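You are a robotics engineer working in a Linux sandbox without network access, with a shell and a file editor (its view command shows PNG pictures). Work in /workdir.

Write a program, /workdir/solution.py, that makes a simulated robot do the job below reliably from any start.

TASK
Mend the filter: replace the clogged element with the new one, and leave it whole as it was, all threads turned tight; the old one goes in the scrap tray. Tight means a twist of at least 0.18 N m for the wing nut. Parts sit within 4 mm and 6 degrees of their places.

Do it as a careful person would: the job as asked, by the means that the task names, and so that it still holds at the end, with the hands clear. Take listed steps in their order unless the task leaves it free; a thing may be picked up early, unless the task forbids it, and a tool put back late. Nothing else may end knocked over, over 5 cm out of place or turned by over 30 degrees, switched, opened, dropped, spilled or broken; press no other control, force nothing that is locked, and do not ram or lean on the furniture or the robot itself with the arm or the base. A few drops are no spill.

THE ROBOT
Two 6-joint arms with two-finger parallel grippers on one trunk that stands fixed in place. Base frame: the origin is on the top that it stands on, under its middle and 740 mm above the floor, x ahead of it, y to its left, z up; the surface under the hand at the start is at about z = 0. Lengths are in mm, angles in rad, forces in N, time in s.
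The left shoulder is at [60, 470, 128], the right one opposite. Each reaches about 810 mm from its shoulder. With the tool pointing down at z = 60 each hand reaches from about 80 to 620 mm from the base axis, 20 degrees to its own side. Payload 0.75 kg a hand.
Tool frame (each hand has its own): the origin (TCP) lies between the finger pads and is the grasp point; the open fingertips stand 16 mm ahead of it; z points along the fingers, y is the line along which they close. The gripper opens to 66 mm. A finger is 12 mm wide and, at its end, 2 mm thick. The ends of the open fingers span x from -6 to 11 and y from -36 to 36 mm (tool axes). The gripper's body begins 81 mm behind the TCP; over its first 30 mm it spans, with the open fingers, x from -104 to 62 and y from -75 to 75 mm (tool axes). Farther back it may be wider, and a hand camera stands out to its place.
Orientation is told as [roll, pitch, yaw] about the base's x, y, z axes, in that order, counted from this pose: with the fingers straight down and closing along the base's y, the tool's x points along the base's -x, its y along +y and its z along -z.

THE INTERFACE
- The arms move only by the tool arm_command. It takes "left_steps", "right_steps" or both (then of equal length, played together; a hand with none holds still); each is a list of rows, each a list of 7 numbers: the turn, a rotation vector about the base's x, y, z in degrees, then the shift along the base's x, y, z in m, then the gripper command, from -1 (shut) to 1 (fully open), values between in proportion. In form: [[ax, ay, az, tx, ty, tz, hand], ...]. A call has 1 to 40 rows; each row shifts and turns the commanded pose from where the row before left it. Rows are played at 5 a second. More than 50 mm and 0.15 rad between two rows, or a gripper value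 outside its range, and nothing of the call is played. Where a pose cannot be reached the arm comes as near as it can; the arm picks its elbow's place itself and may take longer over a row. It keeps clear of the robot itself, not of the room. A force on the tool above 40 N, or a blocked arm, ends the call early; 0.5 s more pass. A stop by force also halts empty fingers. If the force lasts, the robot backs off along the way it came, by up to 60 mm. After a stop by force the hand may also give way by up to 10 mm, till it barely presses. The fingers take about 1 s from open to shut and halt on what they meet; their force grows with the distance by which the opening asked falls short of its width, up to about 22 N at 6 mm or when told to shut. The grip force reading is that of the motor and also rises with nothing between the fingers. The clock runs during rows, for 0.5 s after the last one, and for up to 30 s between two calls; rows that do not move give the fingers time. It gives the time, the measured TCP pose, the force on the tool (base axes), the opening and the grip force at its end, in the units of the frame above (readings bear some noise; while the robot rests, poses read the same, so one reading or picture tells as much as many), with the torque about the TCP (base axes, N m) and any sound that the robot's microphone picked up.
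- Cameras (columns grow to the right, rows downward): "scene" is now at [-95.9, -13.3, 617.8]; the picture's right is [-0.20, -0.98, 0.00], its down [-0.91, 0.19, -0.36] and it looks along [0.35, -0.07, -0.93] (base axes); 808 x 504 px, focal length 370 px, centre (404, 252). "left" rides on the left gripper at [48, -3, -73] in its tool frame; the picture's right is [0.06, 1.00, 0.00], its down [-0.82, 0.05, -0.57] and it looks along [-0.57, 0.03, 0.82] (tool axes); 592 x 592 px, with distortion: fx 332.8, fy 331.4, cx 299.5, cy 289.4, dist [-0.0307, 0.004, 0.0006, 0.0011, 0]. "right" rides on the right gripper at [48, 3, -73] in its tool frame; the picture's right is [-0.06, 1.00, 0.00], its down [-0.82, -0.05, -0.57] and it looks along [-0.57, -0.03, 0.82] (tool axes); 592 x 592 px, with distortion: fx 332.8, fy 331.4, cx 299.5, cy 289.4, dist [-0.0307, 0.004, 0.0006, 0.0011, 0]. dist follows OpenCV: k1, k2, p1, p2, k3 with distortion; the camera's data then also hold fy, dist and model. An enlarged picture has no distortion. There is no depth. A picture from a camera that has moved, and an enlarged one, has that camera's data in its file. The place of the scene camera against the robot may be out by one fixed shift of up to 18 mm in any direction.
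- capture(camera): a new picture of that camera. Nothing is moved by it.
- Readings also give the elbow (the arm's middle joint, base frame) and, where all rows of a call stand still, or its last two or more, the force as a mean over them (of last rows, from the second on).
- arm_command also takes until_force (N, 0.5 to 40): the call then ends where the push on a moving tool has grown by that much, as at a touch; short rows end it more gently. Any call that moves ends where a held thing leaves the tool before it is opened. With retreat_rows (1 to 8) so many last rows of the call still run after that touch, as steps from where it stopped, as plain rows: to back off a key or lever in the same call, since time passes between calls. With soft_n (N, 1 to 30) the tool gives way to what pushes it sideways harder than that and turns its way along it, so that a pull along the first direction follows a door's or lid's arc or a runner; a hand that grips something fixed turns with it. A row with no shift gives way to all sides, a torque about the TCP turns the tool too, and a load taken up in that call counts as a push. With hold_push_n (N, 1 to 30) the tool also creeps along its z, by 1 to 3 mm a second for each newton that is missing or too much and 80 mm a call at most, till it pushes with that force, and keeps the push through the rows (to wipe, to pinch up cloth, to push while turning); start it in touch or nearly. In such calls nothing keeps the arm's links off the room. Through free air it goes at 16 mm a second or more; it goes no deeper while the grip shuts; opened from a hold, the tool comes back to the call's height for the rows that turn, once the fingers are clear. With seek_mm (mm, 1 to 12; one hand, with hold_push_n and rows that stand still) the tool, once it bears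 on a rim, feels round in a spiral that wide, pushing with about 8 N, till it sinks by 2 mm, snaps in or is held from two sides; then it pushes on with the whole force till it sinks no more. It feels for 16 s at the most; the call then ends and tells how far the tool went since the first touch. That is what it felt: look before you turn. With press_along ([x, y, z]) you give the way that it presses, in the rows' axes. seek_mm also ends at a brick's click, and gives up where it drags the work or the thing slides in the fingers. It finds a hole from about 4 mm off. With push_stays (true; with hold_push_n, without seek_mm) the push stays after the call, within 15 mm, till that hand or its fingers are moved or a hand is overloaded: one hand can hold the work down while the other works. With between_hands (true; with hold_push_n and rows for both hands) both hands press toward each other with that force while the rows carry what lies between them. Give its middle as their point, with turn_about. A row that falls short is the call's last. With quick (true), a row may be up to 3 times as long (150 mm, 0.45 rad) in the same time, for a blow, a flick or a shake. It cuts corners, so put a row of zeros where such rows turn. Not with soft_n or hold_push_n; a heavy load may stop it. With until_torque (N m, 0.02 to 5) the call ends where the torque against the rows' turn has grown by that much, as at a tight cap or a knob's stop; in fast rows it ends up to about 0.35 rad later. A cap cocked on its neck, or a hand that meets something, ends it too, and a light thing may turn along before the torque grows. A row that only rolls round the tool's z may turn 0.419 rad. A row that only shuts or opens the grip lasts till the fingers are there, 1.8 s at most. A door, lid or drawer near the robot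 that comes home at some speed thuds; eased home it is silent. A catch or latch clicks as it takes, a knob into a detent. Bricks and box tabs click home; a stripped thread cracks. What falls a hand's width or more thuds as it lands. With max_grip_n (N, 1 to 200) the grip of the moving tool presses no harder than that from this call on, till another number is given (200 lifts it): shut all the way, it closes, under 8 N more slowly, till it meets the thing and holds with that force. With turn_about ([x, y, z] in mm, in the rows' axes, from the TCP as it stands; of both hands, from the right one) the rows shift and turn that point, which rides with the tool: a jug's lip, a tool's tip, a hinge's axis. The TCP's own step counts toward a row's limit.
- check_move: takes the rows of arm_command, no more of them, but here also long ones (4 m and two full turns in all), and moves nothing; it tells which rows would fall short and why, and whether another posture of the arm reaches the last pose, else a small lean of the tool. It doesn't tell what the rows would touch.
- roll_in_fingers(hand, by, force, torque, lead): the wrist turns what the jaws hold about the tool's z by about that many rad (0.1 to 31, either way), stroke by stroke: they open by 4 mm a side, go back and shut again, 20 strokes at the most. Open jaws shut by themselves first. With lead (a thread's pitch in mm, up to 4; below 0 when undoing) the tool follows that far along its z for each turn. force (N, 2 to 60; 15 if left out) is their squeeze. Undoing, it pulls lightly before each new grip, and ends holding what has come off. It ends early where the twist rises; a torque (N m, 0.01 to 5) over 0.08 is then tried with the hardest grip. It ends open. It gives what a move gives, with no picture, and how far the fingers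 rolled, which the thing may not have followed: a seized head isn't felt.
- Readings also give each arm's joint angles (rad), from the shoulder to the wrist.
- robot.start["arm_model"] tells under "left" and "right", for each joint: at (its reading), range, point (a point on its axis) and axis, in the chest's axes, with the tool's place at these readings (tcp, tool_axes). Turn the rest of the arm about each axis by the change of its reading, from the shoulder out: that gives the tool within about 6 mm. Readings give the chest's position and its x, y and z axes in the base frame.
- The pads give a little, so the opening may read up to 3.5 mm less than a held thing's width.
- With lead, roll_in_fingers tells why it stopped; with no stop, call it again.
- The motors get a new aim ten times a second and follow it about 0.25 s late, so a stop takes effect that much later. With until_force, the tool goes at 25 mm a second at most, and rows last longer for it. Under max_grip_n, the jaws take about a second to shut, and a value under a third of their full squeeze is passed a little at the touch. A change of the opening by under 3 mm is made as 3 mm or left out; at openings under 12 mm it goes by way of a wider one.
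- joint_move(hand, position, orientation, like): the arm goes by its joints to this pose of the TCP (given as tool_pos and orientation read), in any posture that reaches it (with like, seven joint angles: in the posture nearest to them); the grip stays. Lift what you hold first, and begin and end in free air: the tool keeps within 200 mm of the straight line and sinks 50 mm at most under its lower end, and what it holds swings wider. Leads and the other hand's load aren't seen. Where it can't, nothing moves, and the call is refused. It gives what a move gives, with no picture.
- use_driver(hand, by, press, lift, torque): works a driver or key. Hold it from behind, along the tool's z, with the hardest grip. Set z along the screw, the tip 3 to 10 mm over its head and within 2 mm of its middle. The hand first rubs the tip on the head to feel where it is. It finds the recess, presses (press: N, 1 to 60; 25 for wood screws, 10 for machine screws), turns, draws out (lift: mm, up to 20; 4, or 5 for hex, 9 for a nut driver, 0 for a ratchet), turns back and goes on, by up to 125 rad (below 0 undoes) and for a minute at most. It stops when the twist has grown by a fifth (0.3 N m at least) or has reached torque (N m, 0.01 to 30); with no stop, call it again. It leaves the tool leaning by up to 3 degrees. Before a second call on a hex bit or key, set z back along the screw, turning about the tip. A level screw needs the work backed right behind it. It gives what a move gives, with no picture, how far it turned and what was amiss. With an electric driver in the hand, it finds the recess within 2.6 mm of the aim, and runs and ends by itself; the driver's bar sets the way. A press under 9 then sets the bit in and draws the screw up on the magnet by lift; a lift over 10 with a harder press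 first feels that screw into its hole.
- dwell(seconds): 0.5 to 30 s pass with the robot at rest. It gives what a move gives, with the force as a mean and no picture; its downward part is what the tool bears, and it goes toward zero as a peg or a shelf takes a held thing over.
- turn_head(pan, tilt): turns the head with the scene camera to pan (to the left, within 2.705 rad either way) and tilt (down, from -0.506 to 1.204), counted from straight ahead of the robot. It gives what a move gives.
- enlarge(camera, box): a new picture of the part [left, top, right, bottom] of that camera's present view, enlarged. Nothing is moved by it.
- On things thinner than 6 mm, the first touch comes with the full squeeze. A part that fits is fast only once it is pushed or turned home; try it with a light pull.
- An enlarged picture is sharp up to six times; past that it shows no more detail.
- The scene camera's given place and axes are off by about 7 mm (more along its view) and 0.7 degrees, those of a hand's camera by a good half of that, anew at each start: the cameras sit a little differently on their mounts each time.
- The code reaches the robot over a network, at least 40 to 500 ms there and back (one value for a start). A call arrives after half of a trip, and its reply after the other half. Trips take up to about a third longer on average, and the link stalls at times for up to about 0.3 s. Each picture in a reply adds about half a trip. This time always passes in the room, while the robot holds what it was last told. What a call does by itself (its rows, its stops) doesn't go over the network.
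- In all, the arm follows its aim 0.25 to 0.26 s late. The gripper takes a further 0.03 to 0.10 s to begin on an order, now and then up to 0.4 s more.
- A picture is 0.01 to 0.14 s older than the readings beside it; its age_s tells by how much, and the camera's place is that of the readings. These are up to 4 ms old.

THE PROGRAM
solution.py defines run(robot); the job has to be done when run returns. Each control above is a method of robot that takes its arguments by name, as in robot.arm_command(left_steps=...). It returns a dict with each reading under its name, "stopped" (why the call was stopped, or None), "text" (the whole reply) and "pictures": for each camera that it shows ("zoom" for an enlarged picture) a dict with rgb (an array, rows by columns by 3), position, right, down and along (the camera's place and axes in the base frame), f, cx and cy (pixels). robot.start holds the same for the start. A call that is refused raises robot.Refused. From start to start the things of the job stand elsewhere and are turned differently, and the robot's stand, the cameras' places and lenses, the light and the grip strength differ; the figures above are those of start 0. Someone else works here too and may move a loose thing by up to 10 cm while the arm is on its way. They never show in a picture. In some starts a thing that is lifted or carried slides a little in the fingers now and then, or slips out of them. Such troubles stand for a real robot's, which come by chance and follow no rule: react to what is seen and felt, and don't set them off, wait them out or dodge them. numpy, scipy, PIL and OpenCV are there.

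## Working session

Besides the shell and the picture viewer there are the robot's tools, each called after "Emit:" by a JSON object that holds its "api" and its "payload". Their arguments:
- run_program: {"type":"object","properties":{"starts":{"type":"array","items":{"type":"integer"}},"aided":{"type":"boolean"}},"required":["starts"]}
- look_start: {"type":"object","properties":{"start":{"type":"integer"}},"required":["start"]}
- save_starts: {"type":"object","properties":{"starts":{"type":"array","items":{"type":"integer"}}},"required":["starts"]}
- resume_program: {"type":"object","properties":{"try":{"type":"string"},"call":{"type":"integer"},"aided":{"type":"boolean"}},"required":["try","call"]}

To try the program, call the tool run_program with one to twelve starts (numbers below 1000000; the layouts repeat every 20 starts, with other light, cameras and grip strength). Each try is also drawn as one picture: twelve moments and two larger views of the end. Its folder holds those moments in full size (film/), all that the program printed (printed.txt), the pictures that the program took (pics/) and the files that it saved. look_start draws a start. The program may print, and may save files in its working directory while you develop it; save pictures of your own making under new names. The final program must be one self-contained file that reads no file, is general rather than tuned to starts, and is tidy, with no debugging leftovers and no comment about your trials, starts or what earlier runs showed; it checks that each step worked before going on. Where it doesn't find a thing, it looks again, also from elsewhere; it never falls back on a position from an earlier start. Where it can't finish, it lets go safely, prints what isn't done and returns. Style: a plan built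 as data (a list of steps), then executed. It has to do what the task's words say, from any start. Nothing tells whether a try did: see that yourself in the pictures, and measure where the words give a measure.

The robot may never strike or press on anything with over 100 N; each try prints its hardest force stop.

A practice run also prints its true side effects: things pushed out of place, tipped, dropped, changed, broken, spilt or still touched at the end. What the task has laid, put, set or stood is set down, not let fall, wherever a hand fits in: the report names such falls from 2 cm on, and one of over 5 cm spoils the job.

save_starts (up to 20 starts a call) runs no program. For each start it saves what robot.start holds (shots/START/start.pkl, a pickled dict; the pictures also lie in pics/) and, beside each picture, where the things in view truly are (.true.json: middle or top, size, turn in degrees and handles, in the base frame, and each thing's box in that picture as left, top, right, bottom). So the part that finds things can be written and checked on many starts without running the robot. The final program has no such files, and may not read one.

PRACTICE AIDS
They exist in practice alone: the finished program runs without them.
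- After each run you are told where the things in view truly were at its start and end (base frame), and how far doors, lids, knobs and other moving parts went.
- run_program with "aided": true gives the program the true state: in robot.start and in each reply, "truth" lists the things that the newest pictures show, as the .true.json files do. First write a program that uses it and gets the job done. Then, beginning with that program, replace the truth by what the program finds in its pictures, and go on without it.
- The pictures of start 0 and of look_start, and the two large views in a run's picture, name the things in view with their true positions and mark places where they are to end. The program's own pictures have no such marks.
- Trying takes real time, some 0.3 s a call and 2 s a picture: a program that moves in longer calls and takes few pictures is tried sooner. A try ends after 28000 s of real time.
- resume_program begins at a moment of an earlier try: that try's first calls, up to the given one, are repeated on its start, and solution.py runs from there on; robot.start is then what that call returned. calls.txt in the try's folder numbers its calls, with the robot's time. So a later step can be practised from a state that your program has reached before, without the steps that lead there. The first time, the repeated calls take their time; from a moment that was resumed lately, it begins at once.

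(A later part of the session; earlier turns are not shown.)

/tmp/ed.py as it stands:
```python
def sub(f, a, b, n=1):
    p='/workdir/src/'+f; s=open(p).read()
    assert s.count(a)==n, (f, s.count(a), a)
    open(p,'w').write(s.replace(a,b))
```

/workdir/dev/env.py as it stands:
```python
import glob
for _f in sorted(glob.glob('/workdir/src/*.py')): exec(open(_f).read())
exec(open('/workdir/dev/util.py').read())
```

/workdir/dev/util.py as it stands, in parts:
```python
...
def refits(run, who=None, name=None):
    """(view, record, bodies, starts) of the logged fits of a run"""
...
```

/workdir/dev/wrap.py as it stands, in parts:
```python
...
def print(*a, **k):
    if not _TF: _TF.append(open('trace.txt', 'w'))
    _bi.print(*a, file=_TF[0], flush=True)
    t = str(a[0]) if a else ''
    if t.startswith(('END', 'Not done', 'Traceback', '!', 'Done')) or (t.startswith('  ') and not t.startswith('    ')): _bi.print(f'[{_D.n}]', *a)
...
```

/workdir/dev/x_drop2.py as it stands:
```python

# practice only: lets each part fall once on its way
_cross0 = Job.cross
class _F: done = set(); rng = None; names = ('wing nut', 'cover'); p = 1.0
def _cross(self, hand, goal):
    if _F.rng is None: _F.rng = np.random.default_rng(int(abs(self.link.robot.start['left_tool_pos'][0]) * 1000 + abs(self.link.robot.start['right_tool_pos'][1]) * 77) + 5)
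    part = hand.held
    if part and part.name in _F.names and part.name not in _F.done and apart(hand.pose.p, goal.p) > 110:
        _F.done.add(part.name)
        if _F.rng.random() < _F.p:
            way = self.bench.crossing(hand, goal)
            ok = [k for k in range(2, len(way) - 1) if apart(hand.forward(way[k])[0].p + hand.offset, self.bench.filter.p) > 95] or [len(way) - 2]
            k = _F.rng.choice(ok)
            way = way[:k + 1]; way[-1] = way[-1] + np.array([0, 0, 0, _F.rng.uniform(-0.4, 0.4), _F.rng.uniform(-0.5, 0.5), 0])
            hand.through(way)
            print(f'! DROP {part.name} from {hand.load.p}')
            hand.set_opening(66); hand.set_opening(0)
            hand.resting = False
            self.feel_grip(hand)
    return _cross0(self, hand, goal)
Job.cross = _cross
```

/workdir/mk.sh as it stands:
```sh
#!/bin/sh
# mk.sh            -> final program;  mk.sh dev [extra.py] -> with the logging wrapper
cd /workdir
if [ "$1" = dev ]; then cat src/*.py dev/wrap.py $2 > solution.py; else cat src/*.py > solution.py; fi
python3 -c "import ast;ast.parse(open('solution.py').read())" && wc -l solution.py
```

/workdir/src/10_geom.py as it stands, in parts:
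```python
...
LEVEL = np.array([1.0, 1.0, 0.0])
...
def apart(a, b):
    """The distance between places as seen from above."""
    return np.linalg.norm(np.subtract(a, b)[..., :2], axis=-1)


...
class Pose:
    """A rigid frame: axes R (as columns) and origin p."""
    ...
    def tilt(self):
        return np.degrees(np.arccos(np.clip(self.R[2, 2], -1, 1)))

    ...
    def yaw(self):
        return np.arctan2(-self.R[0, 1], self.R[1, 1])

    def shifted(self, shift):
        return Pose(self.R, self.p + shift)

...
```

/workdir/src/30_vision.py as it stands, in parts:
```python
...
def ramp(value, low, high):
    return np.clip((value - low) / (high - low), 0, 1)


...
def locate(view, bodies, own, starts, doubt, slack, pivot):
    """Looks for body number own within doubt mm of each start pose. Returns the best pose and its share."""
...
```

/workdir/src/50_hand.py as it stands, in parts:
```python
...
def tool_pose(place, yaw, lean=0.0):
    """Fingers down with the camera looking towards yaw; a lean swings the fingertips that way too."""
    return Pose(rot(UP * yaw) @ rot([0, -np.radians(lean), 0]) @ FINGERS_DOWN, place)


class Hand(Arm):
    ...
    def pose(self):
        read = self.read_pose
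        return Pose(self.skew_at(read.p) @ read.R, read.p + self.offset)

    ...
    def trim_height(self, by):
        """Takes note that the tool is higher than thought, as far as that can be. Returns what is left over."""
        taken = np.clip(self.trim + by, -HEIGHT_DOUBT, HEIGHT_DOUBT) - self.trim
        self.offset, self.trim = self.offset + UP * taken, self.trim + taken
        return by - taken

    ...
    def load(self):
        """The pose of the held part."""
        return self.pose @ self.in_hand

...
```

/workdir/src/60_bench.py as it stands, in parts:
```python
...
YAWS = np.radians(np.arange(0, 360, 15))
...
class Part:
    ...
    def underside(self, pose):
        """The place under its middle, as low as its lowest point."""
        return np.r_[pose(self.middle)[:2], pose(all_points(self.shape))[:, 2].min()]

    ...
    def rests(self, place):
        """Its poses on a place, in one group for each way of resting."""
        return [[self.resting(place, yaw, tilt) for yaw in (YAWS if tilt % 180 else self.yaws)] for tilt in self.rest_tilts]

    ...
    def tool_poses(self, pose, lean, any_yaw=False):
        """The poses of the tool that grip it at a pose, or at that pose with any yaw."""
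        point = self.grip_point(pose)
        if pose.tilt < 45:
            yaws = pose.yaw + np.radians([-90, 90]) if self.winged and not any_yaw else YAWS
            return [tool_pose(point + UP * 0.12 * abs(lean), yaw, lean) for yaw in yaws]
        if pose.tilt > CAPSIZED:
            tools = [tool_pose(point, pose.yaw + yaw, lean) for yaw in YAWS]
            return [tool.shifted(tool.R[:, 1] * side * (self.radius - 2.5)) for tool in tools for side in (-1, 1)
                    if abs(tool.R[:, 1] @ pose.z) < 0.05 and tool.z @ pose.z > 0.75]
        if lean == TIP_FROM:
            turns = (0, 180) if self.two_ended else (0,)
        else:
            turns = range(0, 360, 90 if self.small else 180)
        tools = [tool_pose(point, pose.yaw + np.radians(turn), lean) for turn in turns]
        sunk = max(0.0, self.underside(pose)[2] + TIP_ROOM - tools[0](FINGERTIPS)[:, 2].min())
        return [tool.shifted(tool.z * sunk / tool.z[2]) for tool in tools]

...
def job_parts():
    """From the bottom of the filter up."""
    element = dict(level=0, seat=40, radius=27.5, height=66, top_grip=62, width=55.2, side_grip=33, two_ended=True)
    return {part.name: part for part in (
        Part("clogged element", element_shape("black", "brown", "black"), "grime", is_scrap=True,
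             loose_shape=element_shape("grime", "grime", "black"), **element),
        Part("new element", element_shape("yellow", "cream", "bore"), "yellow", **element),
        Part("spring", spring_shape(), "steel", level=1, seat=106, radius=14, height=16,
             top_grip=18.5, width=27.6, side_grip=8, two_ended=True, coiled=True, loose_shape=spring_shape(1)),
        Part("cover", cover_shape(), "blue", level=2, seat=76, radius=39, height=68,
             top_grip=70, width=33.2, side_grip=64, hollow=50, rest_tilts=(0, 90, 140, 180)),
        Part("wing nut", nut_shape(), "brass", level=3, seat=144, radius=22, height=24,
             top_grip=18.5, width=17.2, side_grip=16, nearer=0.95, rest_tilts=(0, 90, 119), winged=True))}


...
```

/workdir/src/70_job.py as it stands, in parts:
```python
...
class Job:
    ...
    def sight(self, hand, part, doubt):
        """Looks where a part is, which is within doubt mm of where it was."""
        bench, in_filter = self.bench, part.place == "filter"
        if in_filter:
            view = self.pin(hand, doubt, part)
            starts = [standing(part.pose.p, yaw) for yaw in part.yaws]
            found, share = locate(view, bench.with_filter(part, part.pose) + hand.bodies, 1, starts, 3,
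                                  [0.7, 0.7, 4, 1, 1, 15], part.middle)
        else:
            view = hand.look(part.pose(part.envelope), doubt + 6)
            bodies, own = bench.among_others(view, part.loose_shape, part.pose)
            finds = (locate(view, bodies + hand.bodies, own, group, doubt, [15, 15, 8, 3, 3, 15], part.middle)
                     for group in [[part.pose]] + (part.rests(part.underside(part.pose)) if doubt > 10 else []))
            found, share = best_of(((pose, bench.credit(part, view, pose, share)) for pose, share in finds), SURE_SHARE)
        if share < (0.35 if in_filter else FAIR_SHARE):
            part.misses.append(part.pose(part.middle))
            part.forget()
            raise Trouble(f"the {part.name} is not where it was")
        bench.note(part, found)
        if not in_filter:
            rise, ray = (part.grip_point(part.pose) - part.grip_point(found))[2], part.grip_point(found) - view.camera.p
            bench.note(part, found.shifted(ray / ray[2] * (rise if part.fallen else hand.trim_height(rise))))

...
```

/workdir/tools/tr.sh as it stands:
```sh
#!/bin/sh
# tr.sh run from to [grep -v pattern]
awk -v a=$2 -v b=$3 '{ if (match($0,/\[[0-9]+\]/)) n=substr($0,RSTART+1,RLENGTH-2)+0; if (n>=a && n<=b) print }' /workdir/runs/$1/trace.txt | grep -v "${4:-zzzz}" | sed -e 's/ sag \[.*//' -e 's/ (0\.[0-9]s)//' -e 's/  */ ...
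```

```bash
cd /workdir && W=230 sh tools/tr.sh 032_start99 474 545 "search_table\|search_stud"; W=230 sh tools/tr.sh 032_start99 707 799 "search_table\|search_stud"
```

```text
 [479] 673s ease_to True miss [-0. 0.3 3.1] r at [180.4 -0.3 146. ] yaw 74 J6 0.05 o 33.3 F [-0.8 -1.4 2.8] M [0.0, -0.03, 0.04] load [180. -0.2 75.1] [ 0.1 -0.2] off [-13. -6.6 -2.8]
 [480] 674s opening r at [181.4 -1. 144.5] yaw 74 J6 0.05 o 66.0 F [0.4 2.7 2.1] M [-0.02, 0.1, 0.06] load [181.1 -1.5 73.6] [0. 0.2] off [-13. -6.6 -2.8]
 [482] 676s pin share 0.91 moved [-0.2 -0.1 -0.4] at [180. -0.8 -0.4] tilt [-0. -0.1] yaw 1 
 [482] 676s sight cover share 0.66 moved [-0.3 0.2 0.2] at [180. -0.8 76.2] tilt [-0.2 0.4] yaw 1 TRUE[482] [200.0, 0.0] z[76.0, 144.0] yaw-90.0 tilt0
put the wing nut on
=== STEP 9 at call 482, t=675.7
 route wing nut [116.9 55.6 0. ] tilt 0 yaw 53 [180.1 -0.8 144. ] None
 route wing nut [116.9 55.6 0. ] tilt 0 yaw 53 None ('left', -28, 143)
 [483] 683s cross miss [-7.8 -1.5 7.6] r at [ 189.6 -440.3 355.2] yaw 45 J6 -0.48 o 66.0 F [-0.6 1.8 -2.8] M [-0.02, -0.08, -0.08] off [-12.7 -6.4 -2.4]
 [484] 691s cross miss [ 0.3 0.7 -0.5] l at [117.2 56.4 77.3] yaw 143 J6 -1.75 o 65.8 F [ 0. -0.6 2.4] M [0.08, -0.02, 0.01] off [-10.5 10.9 -1.6]
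 [485] 691s sight wing nut share 0.60 moved [-14.7 -3.7 20.7] at [102. 51.3 20.7] tilt [0.9 2.7] yaw 53 TRUE[485] [136.0, 53.0] z[-1.0, 30.0] yaw-38.0 tilt170
 [485] 691s sight wing nut share 0.61 moved [-14.6 -3.7 20.8] at [102.1 51.3 20.8] tilt [0.8 2.8] yaw 53 TRUE[485] [136.0, 53.0] z[-1.0, 30.0] yaw-38.0 tilt170
 [485] 691s sight wing nut share 0.19 moved [-27.9 -7. 9.8] at [83.1 59.1 19. ] tilt 90 yaw -61 TRUE[485] [136.0, 53.0] z[-1.0, 30.0] yaw-38.0 tilt170
 [485] 691s sight wing nut share 0.31 moved [-17.3 -8.7 7.5] at [101. 56.7 21.9] tilt 124 yaw -97 TRUE[485] [136.0, 53.0] z[-1.0, 30.0] yaw-38.0 tilt170
 [486] 693s settle miss [-1. -0.5 -1.6] l at [98.6 51.5 47.2] yaw 144 J6 -1.63 o 65.8 F [ 0.2 -1. 2.3] M [0.13, 0.0, 0.02] off [-10.5 10.9 -6.6]
 [487] 693s sight wing nut share 0.71 moved [ 1.3 -0.9 12.8] at [101.1 51. 12.8] tilt [-0.8 0.5] yaw 50 TRUE[487] [136.0, 53.0] z[-1.0, 30.0] yaw-38.0 tilt170
 [490] STOP None | [] [111.4, 41.5, 34.9] [-0.6, -1.0, 2.3] [0.07, -0.02, 0.03]
 [490] 697s ease_to False miss [0.6 1. 6.5] l at [100.9 52.4 28.3] yaw 140 J6 -1.62 o 65.8 F [-0.6 -1. 2.3] M [0.07, -0.02, 0.03] off [-10.5 10.9 -6.6]
 the fingers do not get down beside the wing nut
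 route wing nut [100.2 51.4 0. ] tilt 0 yaw 50 [180.1 -0.8 144. ] None
 route wing nut [100.2 51.4 0. ] tilt 0 yaw 50 None None
! way_out wing nut [100.2 51.4 12. ] ('right', array([119.7, 32. , 22. ]), 28, 135) [-53. 53. 0.]
 [492] 708s cross miss [-1.4 1.4 -0.7] l at [198.2 444.7 342.7] yaw -45 J6 -0.56 o 65.8 F [ 1.4 -0.9 -0.4] M [0.03, -0.1, 0.07] off [-10.5 10.9 -6.6]
 [493] 714s cross miss [ 0.3 0.5 -2.2] r at [120. 32.5 75.6] yaw 135 J6 -0.78 o 66.0 F [-0.5 0.7 2.6] M [-0.07, -0.03, 0.0] off [-12.7 -6.4 -2.4]
 [494] 714s sight wing nut share 0.63 moved [13.7 2.3 10.8] at [115.2 53.1 10.9] tilt [-6.1 3. ] yaw 48 TRUE[494] [136.0, 53.0] z[-1.0, 30.0] yaw-38.0 tilt170
 [494] 714s sight wing nut share 0.62 moved [13.7 2.3 10.7] at [115.2 53.1 10.8] tilt [-6.1 2.9] yaw 48 TRUE[494] [136.0, 53.0] z[-1.0, 30.0] yaw-38.0 tilt170
 [494] 714s sight wing nut share 0.15 moved [14.8 8.1 -1.8] at [103.4 56.5 7.5] tilt 91 yaw 15 TRUE[494] [136.0, 53.0] z[-1.0, 30.0] yaw-38.0 tilt170
 [494] 714s sight wing nut share 0.32 moved [16.7 7.7 1.8] at [112.2 49.8 15.3] tilt 119 yaw 64 TRUE[494] [136.0, 53.0] z[-1.0, 30.0] yaw-38.0 tilt170
 [498] 720s settle miss [-3.3 0.8 0.3] r at [128.3 36. 49.1] yaw 133 J6 -0.75 o 66.0 F [-0.8 7.6 -1.8] M [0.05, -0.08, 0.16] off [-12.7 -6.4 -7.4]
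 [499] 720s sight wing nut share 0.60 moved [ 1.5 -2.5 5.5] at [115.7 52.5 5.6] tilt [-6.1 1.5] yaw 50 TRUE[499] [136.0, 53.0] z[-1.0, 30.0] yaw-38.0 tilt170
 [500] 722s opening r at [138.9 36.2 52.1] yaw 132 J6 -0.75 o 0.0 F [ 1. 11.2 -0.1] M [0.14, -0.03, 0.14] off [-12.7 -6.4 -7.4]
 [503] 726s ease_to False miss [ 3. -2.1 15.7] r at [135.5 33. 37.7] yaw 135 J6 -0.77 o 0.0 F [-3.1 -2.6 10.6] M [-0.16, -0.06, -0.1] off [-12.7 -6.4 -7.4]
 the fingers do not get down beside the wing nut
 [504] 728s opening r at [133.9 34. 29.2] yaw 136 J6 -0.77 o 12.1 F [0.1 0.7 1.4] M [-0.07, 0.01, -0.02] off [-12.7 -6.4 -7.4]
 [507] 732s opening r at [127. 44.8 63.3] yaw 135 J6 -0.82 o 65.6 F [-0.3 -7.7 -0.6] M [0.04, -0.05, -0.01] off [-12.7 -6.4 -7.4]
 route wing nut [112.8 54.3 0. ] tilt 0 yaw 50 [180.1 -0.8 144. ] None
 route wing nut [112.8 54.3 0. ] tilt 0 yaw 50 None ('left', -28, 140)
 [508] 739s cross miss [-5.9 -2.6 3.9] r at [ 191.5 -441.4 346.5] yaw 45 J6 -0.50 o 65.6 F [-0.4 0.4 -3.1] M [0.05, -0.01, 0.03] off [-12.7 -6.4 -7.4]
 [509] 748s cross miss [-0.9 1.7 -1.3] l at [112. 56. 76.5] yaw 141 J6 -1.80 o 65.8 F [-1.2 -1.1 3.1] M [0.11, 0.01, 0.03] off [-10.5 10.9 -6.6]
 [510] 748s sight wing nut share 0.66 moved [-11. -2.5 15.3] at [101.8 50.9 15.3] tilt [0. 3.9] yaw 51 TRUE[510] [136.0, 53.0] z[-1.0, 30.0] yaw-38.0 tilt170
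 [510] 748s sight wing nut share 0.67 moved [-11. -2.5 15.3] at [101.8 51. 15.3] tilt [0. 3.9] yaw 51 TRUE[510] [136.0, 53.0] z[-1.0, 30.0] yaw-38.0 tilt170
 [510] 748s sight wing nut share 0.20 moved [-23.8 -6. 3.6] at [83. 58.7 12.7] tilt 90 yaw -60 TRUE[510] [136.0, 53.0] z[-1.0, 30.0] yaw-38.0 tilt170
 [510] 748s sight wing nut share 0.31 moved [-13.3 -7.7 1.7] at [100.9 56.5 16. ] tilt 124 yaw -97 TRUE[510] [136.0, 53.0] z[-1.0, 30.0] yaw-38.0 tilt170
 [512] 752s settle miss [-0.4 -1.1 3.7] l at [99.4 51. 52.5] yaw 142 J6 -1.67 o 65.8 F [-0.5 -5.5 -2.9] M [-0.01, -0.01, 0.04] off [-10.5 10.9 -6.6]
 [513] 752s sight wing nut share 0.69 moved [ 0.8 -0.7 13.5] at [100.6 51.3 13.5] tilt [0.1 0.7] yaw 50 TRUE[513] [136.0, 53.0] z[-1.0, 30.0] yaw-38.0 tilt170
 [516] STOP None | [] [111.6, 41.5, 41.1] [0.4, -1.3, 2.6] [0.03, -0.03, 0.06]
 [516] 755s ease_to False miss [ 1.1 0.6 12.7] l at [101.1 52.4 34.5] yaw 140 J6 -1.66 o 65.8 F [ 0.4 -1.3 2.6] M [0.03, -0.03, 0.06] off [-10.5 10.9 -6.6]
 the fingers do not get down beside the wing nut
 route wing nut [99.9 51.8 0. ] tilt 0 yaw 50 [180.1 -0.8 144. ] None
 route wing nut [99.9 51.8 0. ] tilt 0 yaw 50 None None
! way_out wing nut [99.9 51.8 12. ] ('right', array([119.4, 32.3, 22. ]), 28, 135) [-53. 53. 0.]
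 [518] 766s cross miss [-1.9 1.8 -1.1] l at [197.7 445.1 342.3] yaw -45 J6 -0.55 o 65.8 F [ 0.1 0.1 -2.7] M [0.0, -0.02, 0.0] off [-10.5 10.9 -6.6]
 [519] 772s cross miss [-5.1 -0.6 -7.4] r at [114.3 31.7 70.4] yaw 135 J6 -0.77 o 65.6 F [-0.9 0.9 1.9] M [-0.06, -0.02, 0.01] off [-12.7 -6.4 -7.4]
 [520] 772s sight wing nut share 0.59 moved [14. 1.7 6. ] at [115. 53. 6.1] tilt [-5.5 1.9] yaw 47 TRUE[520] [136.0, 53.0] z[-1.0, 30.0] yaw-38.0 tilt170
 [520] 772s sight wing nut share 0.60 moved [13.9 1.7 5.9] at [115. 53.1 6. ] tilt [-5.6 2. ] yaw 47 TRUE[520] [136.0, 53.0] z[-1.0, 30.0] yaw-38.0 tilt170
 [520] 772s sight wing nut share 0.16 moved [15.3 7.6 -5.8] at [103.7 56.1 3.4] tilt 90 yaw 16 TRUE[520] [136.0, 53.0] z[-1.0, 30.0] yaw-38.0 tilt170
 [520] 772s sight wing nut share 0.29 moved [18.1 6.6 -4.1] at [110.5 50.9 9.2] tilt 118 yaw 44 TRUE[520] [136.0, 53.0] z[-1.0, 30.0] yaw-38.0 tilt170
 [524] 778s settle miss [-3.8 -0.1 -2. ] r at [127.7 34.4 46.8] yaw 132 J6 -0.74 o 65.5 F [-3.6 -9.7 -2.4] M [0.06, 0.05, 0.13] off [-12.7 -6.4 -7.4]
 [525] 778s sight wing nut share 0.55 moved [ 1.2 -2.3 5.2] at [115.8 52.6 5.3] tilt [-7.2 0.9] yaw 51 TRUE[525] [136.0, 53.0] z[-1.0, 30.0] yaw-38.0 tilt170
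 [526] 780s opening r at [140.2 37.5 47.1] yaw 131 J6 -0.74 o 0.0 F [ 0.1 10.7 0.5] M [0.18, -0.02, 0.15] off [-12.7 -6.4 -7.4]
 [529] 785s ease_to False miss [ 4.5 0.1 16. ] r at [137.2 35.2 38. ] yaw 136 J6 -0.77 o 0.0 F [-2.9 0.8 20.6] M [-0.49, -0.14, -0.17] off [-12.7 -6.4 -7.4]
 the fingers do not get down beside the wing nut
 [530] 786s opening r at [135.8 35.5 20.4] yaw 136 J6 -0.77 o 12.1 F [-1.6 -2.4 1.8] M [-0.03, -0.06, -0.08] off [-12.7 -6.4 -7.4]
 [533] 790s opening r at [130.6 48.7 52.7] yaw 135 J6 -0.83 o 66.0 F [-0.1 -4.6 1.4] M [-0.01, -0.08, -0.06] off [-12.7 -6.4 -7.4]
 route wing nut [112.7 54.1 0. ] tilt 0 yaw 51 [180.1 -0.8 144. ] None
 route wing nut [112.7 54.1 0. ] tilt 0 yaw 51 None ('left', 42, -39)
 [534] 798s cross miss [-4.6 -0.1 3.6] r at [ 192.8 -438.9 346.2] yaw 45 J6 -0.49 o 66.0 F [ 0.2 1.5 -3.3] M [-0.02, -0.08, -0.11] off [-12.7 -6.4 -7.4]
 [535] 804s cross miss [-1.4 -0.7 -0.3] l at [69. 87.6 77.5] yaw -39 J6 1.95 o 65.8 F [-1.3 -0.2 4. ] M [0.04, -0.02, 0.06] off [-10.5 10.9 -6.6]
 [536] 804s sight wing nut share 0.53 moved [-22.7 2.4 10.5] at [90.8 55.9 10.5] tilt [-3.7 2.7] yaw 49 TRUE[536] [136.0, 53.0] z[-1.0, 30.0] yaw-38.0 tilt170
 [536] 804s sight wing nut share 0.53 moved [-22.7 2.4 10.5] at [90.8 55.9 10.5] tilt [-3.8 2.7] yaw 49 TRUE[536] [136.0, 53.0] z[-1.0, 30.0] yaw-38.0 tilt170
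 [536] 804s sight wing nut share 0.26 moved [-8.5 -5.1 -4.3] at [92.3 47.1 5.3] tilt 92 yaw 9 TRUE[536] [136.0, 53.0] z[-1.0, 30.0] yaw-38.0 tilt170
 [536] 804s sight wing nut share 0.24 moved [ 1.9 -20.2 -13.4] at [123.9 38.5 0.3] tilt 120 yaw -150 TRUE[536] [136.0, 53.0] z[-1.0, 30.0] yaw-38.0 tilt170
 [537] STOP None | [] [108.5, 36.3, 55.8] [0.5, 4.7, 1.6] [-0.01, 0.02, 0.12]
 the hand met something on its way
 route wing nut [102.3 45. 0. ] tilt 0 yaw 49 [180.1 -0.8 144. ] None
 route wing nut [102.3 45. 0. ] tilt 0 yaw 49 None None
! way_out wing nut [102.3 45. 12. ] None None
 the wing nut is out of reach
 [539] 816s cross miss [ 0.6 -3.8 6.1] l at [200.2 439.5 349.5] yaw -45 J6 -0.53 o 65.8 F [ 0.9 -1.5 2.7] M [0.02, 0.02, 0.07] off [-10.5 10.9 -6.6]
 [707] STOP None | [] [98.0, 26.8, 40.0] [0.4, -0.8, 2.9] [0.09, 0.03, -0.02]
 [707] 1083s ease_to False miss [ 1.1 -0.4 9.5] l at [87.5 37.7 33.4] yaw 142 J6 -2.04 o 0.0 F [ 0.4 -0.8 2.9] M [0.09, 0.03, -0.02] off [-10.5 10.9 -6.6]
 the fingers do not get down beside the wing nut
 [708] 1085s opening l at [88.3 38.2 32.7] yaw 142 J6 -2.04 o 12.1 F [1.6 0.5 0.5] M [-0.02, -0.05, -0.09] off [-10.5 10.9 -6.6]
 [711] 1089s opening l at [81.2 44.2 70.3] yaw 141 J6 -2.07 o 65.6 F [-0.1 1. 0. ] M [0.05, 0.01, -0.06] off [-10.5 10.9 -6.6]
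 route wing nut [106.3 53.2 0. ] tilt 0 yaw 42 [180.1 -0.8 144. ] None
 route wing nut [106.3 53.2 0. ] tilt 0 yaw 42 None None
! way_out wing nut [106.3 53.2 12. ] ('right', array([92.8, 27.1, 23.9]), 14, 165) [19.4 72.4 0. ]
 [712] 1098s cross miss [-0.6 0.6 2.1] l at [199. 443.9 345.5] yaw -45 J6 -0.55 o 65.6 F [-1.9 0.2 -3.9] M [0.04, -0.05, 0.04] off [-10.5 10.9 -6.6]
 [713] 1105s cross miss [-2.7 1.1 -5.2] r at [90.1 28.2 72.6] yaw 165 J6 -1.19 o 65.5 F [-0.6 0.8 3.3] M [-0.04, 0.05, 0.03] off [-12.7 -6.4 -7.4]
 [714] 1105s sight wing nut share 0.61 moved [5. 1. 9.1] at [112.5 53.9 9.2] tilt [-5.8 2.1] yaw 44 TRUE[714] [136.0, 53.0] z[-1.0, 30.0] yaw-38.0 tilt170
 [714] 1105s sight wing nut share 0.62 moved [5. 1.1 9.1] at [112.5 53.9 9.1] tilt [-5.8 2.1] yaw 44 TRUE[714] [136.0, 53.0] z[-1.0, 30.0] yaw-38.0 tilt170
 [714] 1105s sight wing nut share 0.19 moved [ 3.5 -5.3 -6. ] at [113.2 59.4 3.1] tilt 89 yaw -107 TRUE[714] [136.0, 53.0] z[-1.0, 30.0] yaw-38.0 tilt170
 [714] 1105s sight wing nut share 0.26 moved [7.7 6.4 1.7] at [109.7 50.2 15.3] tilt 120 yaw 66 TRUE[714] [136.0, 53.0] z[-1.0, 30.0] yaw-38.0 tilt170
 [716] 1109s settle miss [ 0.5 1.2 -1.6] r at [98.1 31.8 47.2] yaw 167 J6 -1.22 o 65.5 F [-0.3 2.2 -3. ] M [-0.05, 0.06, 0.06] off [-12.7 -6.4 -7.4]
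 [717] 1109s sight wing nut share 0.59 moved [ 1.9 -4. 7.7] at [113.2 52.8 7.8] tilt [-5. 1.6] yaw 46 TRUE[717] [136.0, 53.0] z[-1.0, 30.0] yaw-38.0 tilt170
 [718] 1111s opening r at [98.2 33.4 49. ] yaw 167 J6 -1.22 o 0.0 F [-0.2 5.4 -2.4] M [-0.01, 0.06, 0.02] off [-12.7 -6.4 -7.4]
 [721] 1115s ease_to True miss [-0. 0.7 2. ] r at [98.8 29.5 25.9] yaw 168 J6 -1.23 o 0.0 F [-0.1 -3.1 1.8] M [-0.08, 0.02, 0.06] off [-12.7 -6.4 -7.4]
 [723] 1117s settle miss [-0.3 -0.7 1. ] r at [98.5 28.1 24.9] yaw 169 J6 -1.23 o 0.0 F [-0.7 -4.2 0.5] M [0.05, -0.04, 0.09] off [-12.7 -6.4 -7.4]
 [725] 1122s opening r at [117.9 98.9 22.7] yaw 169 J6 -1.33 o 0.0 F [ -0.9 -11.7 -1. ] M [0.07, -0.07, -0.07] off [-12.7 -6.4 -7.4]
 [727] 1126s opening r at [109.1 98.4 57.5] yaw 169 J6 -1.35 o 66.0 F [-0.4 -8.5 -0.1] M [0.0, 0.0, -0.05] off [-12.7 -6.4 -7.4]
 [728] 1133s cross miss [-3.5 -1.6 1.1] r at [ 193.9 -440.4 343.7] yaw 45 J6 -0.50 o 66.0 F [-2.1 1.3 -3.4] M [-0.01, -0.07, -0.01] off [-12.7 -6.4 -7.4]
 route wing nut [116.1 71. 13.5] tilt 119 yaw -134 None None
 route wing nut [116.1 71. 13.5] tilt 119 yaw -134 None ('right', -14, 136)
 [735] 1145s cross miss [-2.4 0.6 -4.8] r at [101.4 64. 71.4] yaw 135 J6 -0.78 o 66.0 F [0.4 0.5 2.5] M [-0.05, -0.03, 0.05] off [-12.7 -6.4 -7.4]
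 [736] 1145s sight wing nut share 0.80 moved [-3. 3. -9.5] at [113. 74. 4.] tilt 119 yaw -134 TRUE[736] [127.0, 66.0] z[-5.0, 21.0] yaw-45.0 tilt119
 [740] 1150s settle miss [-0.8 0.1 2. ] r at [100.9 65.2 49.2] yaw 136 J6 -0.78 o 66.0 F [ -1.3 -11.3 -0.8] M [-0.04, 0.0, -0.07] off [-12.7 -6.4 -7.4]
 [741] 1150s sight wing nut share 0.83 moved [-1.1 1. -9.3] at [112.8 73.7 4.1] tilt 119 yaw -134 TRUE[741] [127.0, 66.0] z[-5.0, 21.0] yaw-45.0 tilt119
 [742] 1151s opening r at [100.8 65.7 48.8] yaw 136 J6 -0.78 o 60.0 F [ 0.9 -10.4 -0.8] M [-0.05, -0.06, -0.06] off [-12.7 -6.4 -7.4]
 [746] 1156s ease_to True miss [-0.6 -0.6 -1.2] r at [101. 64.1 18.8] yaw 136 J6 -0.76 o 60.0 F [-0.2 -2.5 2.3] M [-0.05, -0.05, 0.06] off [-12.7 -6.4 -7.4]
 [746] 1156s settle miss [-0.6 -0.6 -1.2] r at [101. 64.1 18.8] yaw 136 J6 -0.76 o 60.0 F [-0.2 -2.5 2.3] M [-0.05, -0.05, 0.06] off [-12.7 -6.4 -7.4]
 [747] 1156s sight wing nut share 0.81 moved [-1.3 1.3 -9.8] at [112.6 73.6 3.6] tilt 118 yaw -134 TRUE[747] [127.0, 66.0] z[-5.0, 21.0] yaw-45.0 tilt119
 [747] 1156s settle miss [-0.7 0.1 -1.2] r at [101. 64.1 18.8] yaw 136 J6 -0.76 o 60.0 F [-0.2 -2.5 2.3] M [-0.05, -0.05, 0.06] off [-12.7 -6.4 -7.4]
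 [750] 1161s opening r at [102.8 62.7 13.9] yaw 136 J6 -0.76 o 11.6 F [0. 5.4 0.8] M [0.01, -0.03, 0.04] off [-12.7 -6.4 -7.4]
 [752] 1163s see_load wing nut share 0.59 moved [-2.7 9.8 5.1] at [-1. -4.4 5.9] tilt 62 yaw -90 TRUE[752] [120.0, 57.0] z[22.0, 53.0] yaw-45.0 tilt91
 [752] 1163s see_load wing nut share 0.70 moved [-2. 10. 5.5] at [ 0.7 -4.2 6.7] tilt 64 yaw -90 TRUE[752] [120.0, 57.0] z[22.0, 53.0] yaw-45.0 tilt91
 landing {'onward': True} (array([ 180., -180., 0.]), -14, -60)
 [754] 1174s cross miss [0. 0.2 1.6] r at [ 175.5 -184. 101.6] yaw -60 J6 1.98 o 11.2 F [-0.9 0.9 1.4] M [-0.08, -0.02, 0.01] load [ 171. -185. 95.8] [43.4 25.1] off [-12.7 -6.4 -7.4]
 [755] 1174s see_load wing nut share 0.41 moved [-0.4 0.1 0.5] at [-0.5 -4.3 6.5] tilt 62 yaw -90 TRUE[755] [196.0, -179.0] z[77.0, 106.0] yaw120.0 tilt90
 [755] 1174s see_load wing nut share 0.60 moved [-1.6 10.2 5.7] at [ 1. -4.1 7. ] tilt 65 yaw -90 TRUE[755] [196.0, -179.0] z[77.0, 106.0] yaw120.0 tilt90
 [756] 1176s settle miss [-0.1 -0.7 0.6] r at [ 175.4 -184.9 34.6] yaw -59 J6 1.86 o 11.2 F [0.2 0.3 2.1] M [-0.08, 0.03, -0.01] load [ 170.9 -185.9 28.8] [43.1 25.3] off [-12.7 -6.4 -7.4]
 [757] STOP row 9 (right hand): UF | [] [188.7, -177.2, 26.3] [-0.6, 0.1, -0.3] [0.12, -0.03, 0.02]
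 [758] STOP row 3 (right hand): UF | [] [189.0, -176.0, 26.2] [-0.7, -0.6, -1.0] [0.11, -0.05, 0.0]
 [758] 1180s touch_down True r at [ 176.3 -182.4 18.8] yaw -59 J6 1.82 o 11.2 F [-0.7 -0.6 -1. ] M [0.11, -0.05, 0.0] load [ 171.8 -183.4 13. ] [43.2 25.5] off [-12.7 -6.4 -7.4]
 [759] 1181s opening r at [ 176.2 -183.3 18.5] yaw -60 J6 1.83 o 65.6 F [-0.6 0.4 0.2] M [-0.05, 0.03, 0.06] load [ 171.7 -184.3 12.7] [43.3 25.1] off [-12.7 -6.4 -7.4]
 [762] 1184s sight wing nut share 0.67 moved [ 0.7 -2.1 -1.5] at [ 171.7 -185.7 10.5] tilt 111 yaw 30 TRUE[762] [196.0, -179.0] z[0.0, 18.0] yaw121.0 tilt90
 [762] 1184s sight wing nut share 0.16 moved [-5.7 -9.9 3.9] at [ 174.9 -187.8 3.9] tilt [ 1.2 -0.9] yaw 89 TRUE[762] [196.0, -179.0] z[0.0, 18.0] yaw121.0 tilt90
 [762] 1184s sight wing nut share 0.88 moved [ 0.5 -2.4 -3.9] at [ 171. -186.6 5.5] tilt 91 yaw 31 TRUE[762] [196.0, -179.0] z[0.0, 18.0] yaw121.0 tilt90
 route wing nut [ 170.7 -186.1 9.2] tilt 90 yaw 31 None ('right', -44, 31)
 [763] 1191s cross miss [ 3.1 0.7 -0.4] r at [ 195.5 -172.7 73. ] yaw 30 J6 0.39 o 65.6 F [0.8 0.7 2.1] M [-0.09, 0.04, -0.06] off [-12.7 -6.4 -7.4]
 [764] 1191s sight wing nut share 0.84 moved [ -0.8 -1.5 -11.7] at [ 169.9 -187.7 -2.2] tilt 91 yaw 31 TRUE[764] [196.0, -179.0] z[0.0, 18.0] yaw121.0 tilt90
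 [765] 1193s settle miss [-1.2 -0.8 -0.4] r at [ 192.1 -174.2 44. ] yaw 31 J6 0.35 o 65.6 F [-0.2 0.5 1. ] M [-0.05, 0.07, -0.06] off [-12.7 -6.4 -7.4]
 [766] 1193s sight wing nut share 0.84 moved [ -2.1 -0.3 -11.9] at [ 169.5 -186.6 -2.3] tilt 92 yaw 31 TRUE[766] [196.0, -179.0] z[0.0, 18.0] yaw121.0 tilt90
 [767] 1194s opening r at [ 192. -174.3 43.9] yaw 31 J6 0.35 o 59.7 F [ 1.6 -0.4 1.8] M [-0.01, -0.02, -0.05] off [-12.7 -6.4 -7.4]
 [770] 1198s ease_to True miss [-0. 1. 0.2] r at [ 193. -171.2 18.9] yaw 31 J6 0.33 o 59.7 F [-2.7 -2.7 2.3] M [-0.1, 0.0, 0.02] off [-12.7 -6.4 -7.4]
 [771] 1199s settle miss [-0.6 0.4 -0.6] r at [ 192.4 -171.8 18.1] yaw 31 J6 0.34 o 59.7 F [-0.5 -0.3 1. ] M [0.07, -0.09, 0.09] off [-12.7 -6.4 -7.4]
 [772] 1199s sight wing nut share 0.80 moved [ -2.5 -0.5 -12.1] at [ 168.8 -185.5 -2.3] tilt 93 yaw 30 TRUE[772] [196.0, -179.0] z[0.0, 18.0] yaw121.0 tilt90
 [773] 1200s settle miss [0.3 0.9 0.3] r at [ 193.4 -170. 19. ] yaw 30 J6 0.35 o 59.7 F [-4.1 -4.1 1.1] M [-0.03, -0.08, 0.06] off [-12.7 -6.4 -7.4]
 [776] 1205s opening r at [ 193.5 -169.6 15.6] yaw 30 J6 0.35 o 0.0 F [ 2.4 2.9 -2. ] M [-0.07, 0.04, 0.02] off [-12.7 -6.4 -7.4]
 the fingers did not shut on the wing nut
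 [777] 1206s opening r at [ 193.3 -170. 16. ] yaw 30 J6 0.35 o 12.1 F [ 0.6 1.2 -1.7] M [0.07, -0.06, 0.03] off [-12.7 -6.4 -7.4]
 [779] 1210s opening r at [ 216. -156.2 44.3] yaw 30 J6 0.37 o 65.8 F [-4.1 -4.7 -0.1] M [0.17, -0.01, -0.01] off [-12.7 -6.4 -7.4]
 route wing nut [ 171.3 -183.5 9.2] tilt 90 yaw 30 None ('right', -44, 30)
 [780] 1214s cross miss [-0.8 0.6 -2.3] r at [ 192.3 -170.3 71.1] yaw 30 J6 0.39 o 65.8 F [-0.5 1.5 1.6] M [-0.07, 0.08, -0.04] off [-12.7 -6.4 -7.4]
 [781] 1214s sight wing nut share 0.82 moved [ -1.4 -3.9 -11. ] at [ 170. -187.6 -1.5] tilt 92 yaw 31 TRUE[781] [196.0, -179.0] z[0.0, 18.0] yaw121.0 tilt90
 [782] 1216s settle miss [-0.7 0.6 1. ] r at [ 192.3 -172.6 45.4] yaw 31 J6 0.35 o 65.8 F [0. 0.9 2.4] M [-0.05, 0.03, -0.03] off [-12.7 -6.4 -7.4]
 [783] 1216s sight wing nut share 0.84 moved [ -1.7 -0.7 -11.7] at [ 169.8 -186.8 -2. ] tilt 92 yaw 31 TRUE[783] [196.0, -179.0] z[0.0, 18.0] yaw121.0 tilt90
 [784] 1217s opening r at [ 192.2 -172.8 45.1] yaw 31 J6 0.35 o 59.8 F [-0.9 0. 2.1] M [0.01, -0.04, -0.1] off [-12.7 -6.4 -7.4]
 [787] 1221s ease_to True miss [-0.7 -0.6 0.7] r at [ 192.6 -173. 19.4] yaw 31 J6 0.33 o 59.8 F [ 0.4 -0.4 2.4] M [-0.06, 0.05, -0.01] off [-12.7 -6.4 -7.4]
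 [787] 1221s settle miss [-0.7 -0.6 0.7] r at [ 192.6 -173. 19.4] yaw 31 J6 0.33 o 59.8 F [ 0.4 -0.4 2.4] M [-0.06, 0.05, -0.01] off [-12.7 -6.4 -7.4]
 [788] 1221s sight wing nut share 0.82 moved [ -2.6 -0.4 -12.2] at [ 169. -185.6 -2.4] tilt 92 yaw 30 TRUE[788] [196.0, -179.0] z[0.0, 18.0] yaw121.0 tilt90
 [792] 1226s settle miss [ 0. -1.3 1.6] r at [ 193.3 -172.3 20.3] yaw 31 J6 0.34 o 59.8 F [-0.2 0.2 1.3] M [-0.08, 0.01, -0.05] off [-12.7 -6.4 -7.4]
 [795] 1230s opening r at [ 193. -173.1 19.1] yaw 30 J6 0.34 o 0.0 F [ 0.6 1.1 -1. ] M [-0.06, 0.06, 0.01] off [-12.7 -6.4 -7.4]
 the fingers did not shut on the wing nut
Not done: put the wing nut on; tighten the wing nut; take the hands clear
=== STEP 11 at call 795, t=1229.8
 [796] 1231s opening r at [ 192.9 -173. 19.3] yaw 30 J6 0.34 o 12.1 F [-0.7 -1.7 -0.8] M [-0.03, -0.14, -0.02] off [-12.7 -6.4 -7.4]
 [798] 1234s opening r at [ 216.1 -160. 45.2] yaw 30 J6 0.37 o 65.6 F [-1.4 -2.2 1.1] M [-0.04, 0.0, 0.03] off [-12.7 -6.4 -7.4]
 [799] 1240s cross miss [-8. -0.3 5.2] r at [ 189.4 -439.1 347.8] yaw 45 J6 -0.47 o 65.6 F [-0.2 1.5 -2.8] M [0.08, -0.07, -0.04] off [-12.7 -6.4 -7.4]
END calls 799 sim 1240.2 real 1010 cpu 133
```

View /workdir/runs/032_start113/film.png

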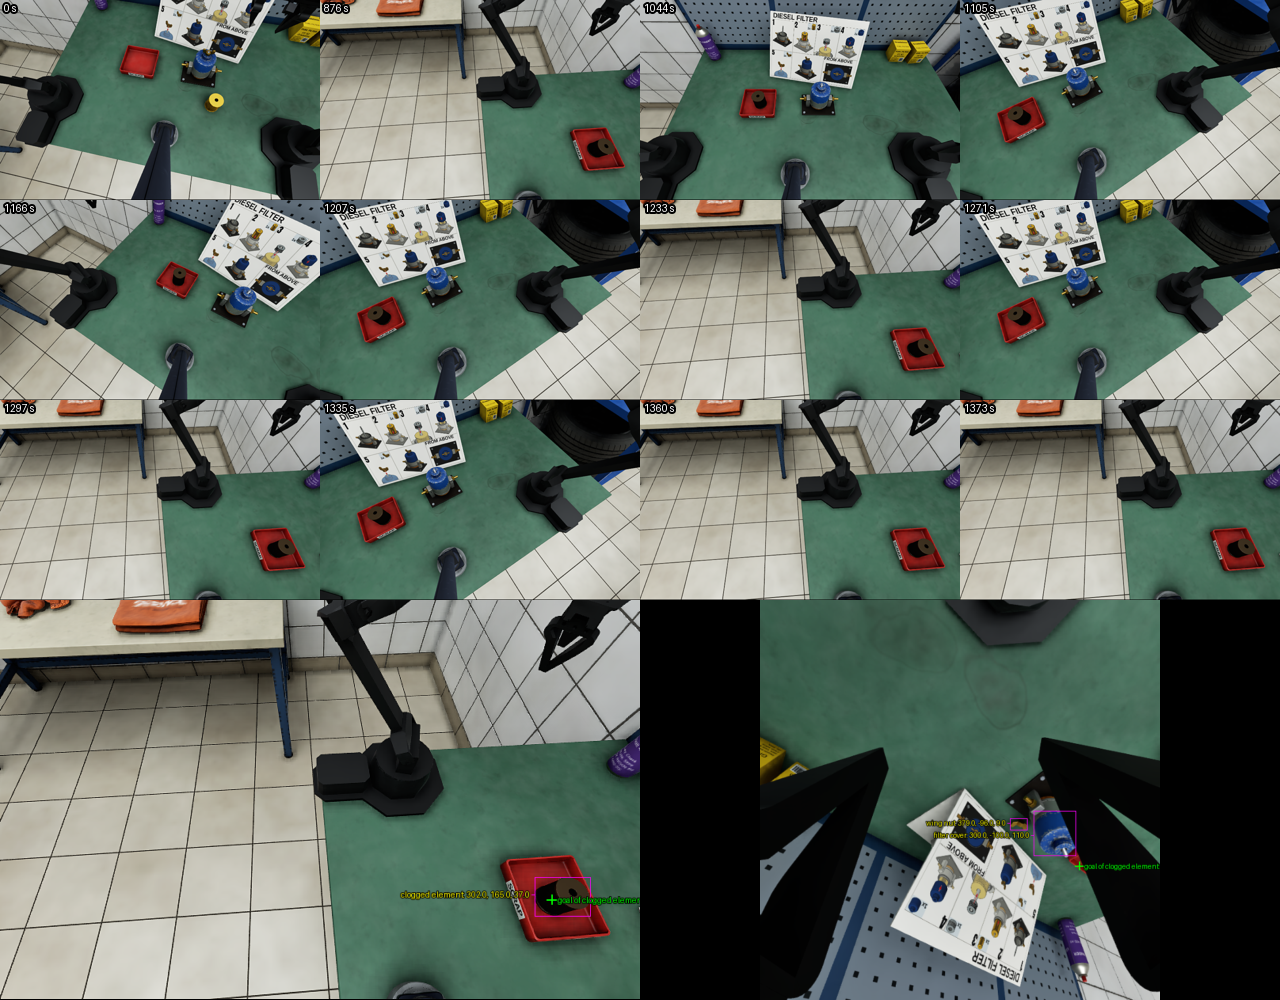

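```bash
cd /workdir && cat > /tmp/zfall.py <<'E'
exec(open('/workdir/dev/env.py').read())
import collections
P=job_parts(); R=collections.defaultdict(list)
for d in sorted(glob.glob('runs/029_*')+glob.glob('runs/03*_*')):
    F=[r for r in pickle.load(open(d+'/fits.pkl','rb')) if r['who']=='sight']
    best={}
    for r in F:
        if r['n'] not in best or r['share']>best[r['n']]['share']: best[r['n']]=r
    seq=[]
    for n,r in sorted(best.items()):
        p=Pose(*r['pose']); part=P[r['name']]
        if r['name']=='wing nut' and int(os.path.basename(d)[:3])<32: continue
        if p.p[2]>90 or r['share']<0.5 or (p.p[2]>30 and p.tilt<45): continue
        dist=np.linalg.norm(p(part.middle)-r['cam'][1])
        R[r['name'],int(p.tilt>45)+int(p.tilt>127)].append((part.underside(p)[2],dist,r['share']))
for k in sorted(R):
    a=np.array(R[k]); print(k,len(a),'z pct',np.percentile(a[:,0],[2,10,50,90,98]),'share',np.median(a[:,2]))
E
python3 /tmp/zfall.py
```

```text
('clogged element', 0) 80 z pct [-1.93 -1.39  2.56  4.68  5.91] share 0.8053148775270951
('clogged element', 1) 34 z pct [-10.01  -7.85  -2.26  -0.79  -0.16] share 0.8501452497541905
('cover', 0) 141 z pct [-1.94 -1.08 -0.5   1.51  2.09] share 0.7666922103552545
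('cover', 1) 81 z pct [-6.18 -3.87  1.17  5.66  7.85] share 0.6605114314010202
('cover', 2) 67 z pct [-15.1   -1.78   1.66   3.86   6.  ] share 0.7039083958864212
('new element', 0) 179 z pct [-3.34 -1.58 -0.75  0.97  1.6 ] share 0.8600008878672477
('new element', 1) 3 z pct [-0.69 -0.52  0.34  0.91  1.02] share 0.896
('spring', 0) 187 z pct [-5.01 -1.46 -0.49  0.25  1.6 ] share 0.793713811734641
('spring', 1) 2 z pct [-16.88 -16.   -11.61  -7.23  -6.35] share 0.5221897473732474
('wing nut', 0) 53 z pct [-2.77 -1.04  0.44 13.7  15.53] share 0.7450239344065723
('wing nut', 1) 48 z pct [-12.05 -11.18  -0.49   2.25   3.74] share 0.8573412859040161
```

```bash
cd /workdir && cat > /tmp/nut180.py <<'E'
exec(open('/workdir/dev/env.py').read())
import re,collections
nut=job_parts()['wing nut']; nut.rest_tilts=(0,180)
R=collections.defaultdict(list)
for run in sys.argv[1:]:
    T={}
    for l in open(f'runs/{run}/trace.txt'):
        m=re.match(r'\s+\[(\d+)\] \S+ (sight|search_table) wing nut.*TRUE\[(\d+)\] \[([-\d.]+), ([-\d.]+)\] z\[([-\d.]+), ([-\d.]+)\] yaw([-\d.]+) tilt(\d+)',l)
        if m and m[1]==m[3]: T[int(m[1])]=[float(x) for x in m.groups()[2:]]
    done=set()
    for v,r,B,S in refits(run,('sight','search_table'),'wing nut'):
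        n=r['n']; P=Pose(*r['pose'])
        if n in done or n not in T or 20<T[n][6]<150 or T[n][3]>30 or P.tilt>30 or apart(P.p,T[n][1:3])>45: continue
        done.add(n); B[r['own']]=(nut.shape,P); out=[]
        for g in nut.rests(S[0].p*LEVEL):
            p,s=locate(v,B,r['own'],g,r['doubt'],r['slack'],r['pivot']); ask=min(p.tilt,180-p.tilt)
            out.append(s*(0.8+0.2*ramp(ask,10,4))*ramp(abs(nut.underside(p)[2]-3),38,16))
        R[r['who'],T[n][6]>90].append(out)
for k in R:
    a=np.array(R[k]); print(k,len(a),'up',np.percentile(a[:,0],[0,50,100]),'down',np.percentile(a[:,1],[0,50,100]),'diff',np.percentile(a[:,0]-a[:,1],[0,10,50,90,100]))
E
(python3 /tmp/nut180.py 032_start99 032_start110 032_start118 032_start97 032_start116 031_start113 > /tmp/e1.txt &  python3 /tmp/nut180.py 032_start102 032_start76 032_start78 032_start111 032_start96 028_start76 028_start78 028_start80 028_start85 > /tmp/e2.txt; wait); cat /tmp/e1.txt /tmp/e2.txt
```

```text
Traceback (most recent call last):
  File "/tmp/nut180.py", line 13, in <module>
    if n in done or n not in T or 20<T[n][6]<150 or T[n][3]>30 or P.tilt>30 or apart(P.p,T[n][1:3])>45: continue
                                                                               ~~~~~^^^^^^^^^^^^^^^
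  File "<string>", line 34, in apart
ValueError: operands could not be broadcast together with shapes (3,) (2,) 
Traceback (most recent call last):
  File "/tmp/nut180.py", line 13, in <module>
    if n in done or n not in T or 20<T[n][6]<150 or T[n][3]>30 or P.tilt>30 or apart(P.p,T[n][1:3])>45: continue
                                                                               ~~~~~^^^^^^^^^^^^^^^
  File "<string>", line 34, in apart
ValueError: operands could not be broadcast together with shapes (3,) (2,) 
```

```bash
cd /workdir && sed -i 's/apart(P.p,T\[n\]\[1:3\])/apart(P.p[:2],T[n][1:3])/' /tmp/nut180.py && (python3 /tmp/nut180.py 032_start99 032_start110 032_start118 032_start97 032_start116 031_start113 > /tmp/e1.txt &  python3 /tmp/nut180.py 032_start102 032_start76 032_start78 032_start111 032_start96 028_start76 028_start78 028_start80 028_start85 > /tmp/e2.txt; wait); cat /tmp/e1.txt /tmp/e2.txt
```

```text
('search_table', True) 25 up [0.29 0.46 0.65] down [0.48 0.65 0.79] diff [-0.44 -0.27 -0.17 -0.1  -0.07]
('sight', True) 21 up [0.48 0.57 0.72] down [0.62 0.74 0.79] diff [-0.25 -0.19 -0.14 -0.04 -0.01]
('sight', False) 26 up [0.47 0.83 0.95] down [0.4  0.54 0.84] diff [-0.03  0.05  0.24  0.41  0.47]
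('search_table', False) 6 up [0.91 0.94 0.98] down [0.42 0.44 0.46] diff [0.48 0.49 0.5  0.53 0.54]
('sight', False) 35 up [0.15 0.88 0.95] down [0.16 0.59 0.72] diff [-0.01  0.22  0.27  0.31  0.32]
('search_table', False) 5 up [0.49 0.87 0.97] down [0.41 0.53 0.6 ] diff [0.08 0.16 0.28 0.49 0.53]
```

```bash
cd /workdir && python3 - <<'E'
exec(open('/tmp/ed.py').read())
sub('60_bench.py','rest_tilts=(0, 90, 119)','rest_tilts=(0, 90, 119, 180)')
sub('60_bench.py','''            tools = [tool_pose(point, pose.yaw + yaw, lean) for yaw in YAWS]
''','''            tools = [tool_pose(point, pose.yaw + yaw, lean) for yaw in YAWS if self.hollow]
''')
sub('60_bench.py','''        """The poses of the tool that grip it at a pose, or at that pose with any yaw."""
''','''        """The poses of the tool that grip it at a pose, or at that pose with any yaw; capsized, by its rim if it has one."""
''')
sub('70_job.py','''found.shifted(ray / ray[2] * (rise if part.fallen else hand.trim_height(rise))))''','''found.shifted(ray / ray[2] * hand.trim_height(rise)))''')
E
sh mk.sh dev dev/x_drop2.py
```

```text
1960 solution.py
```

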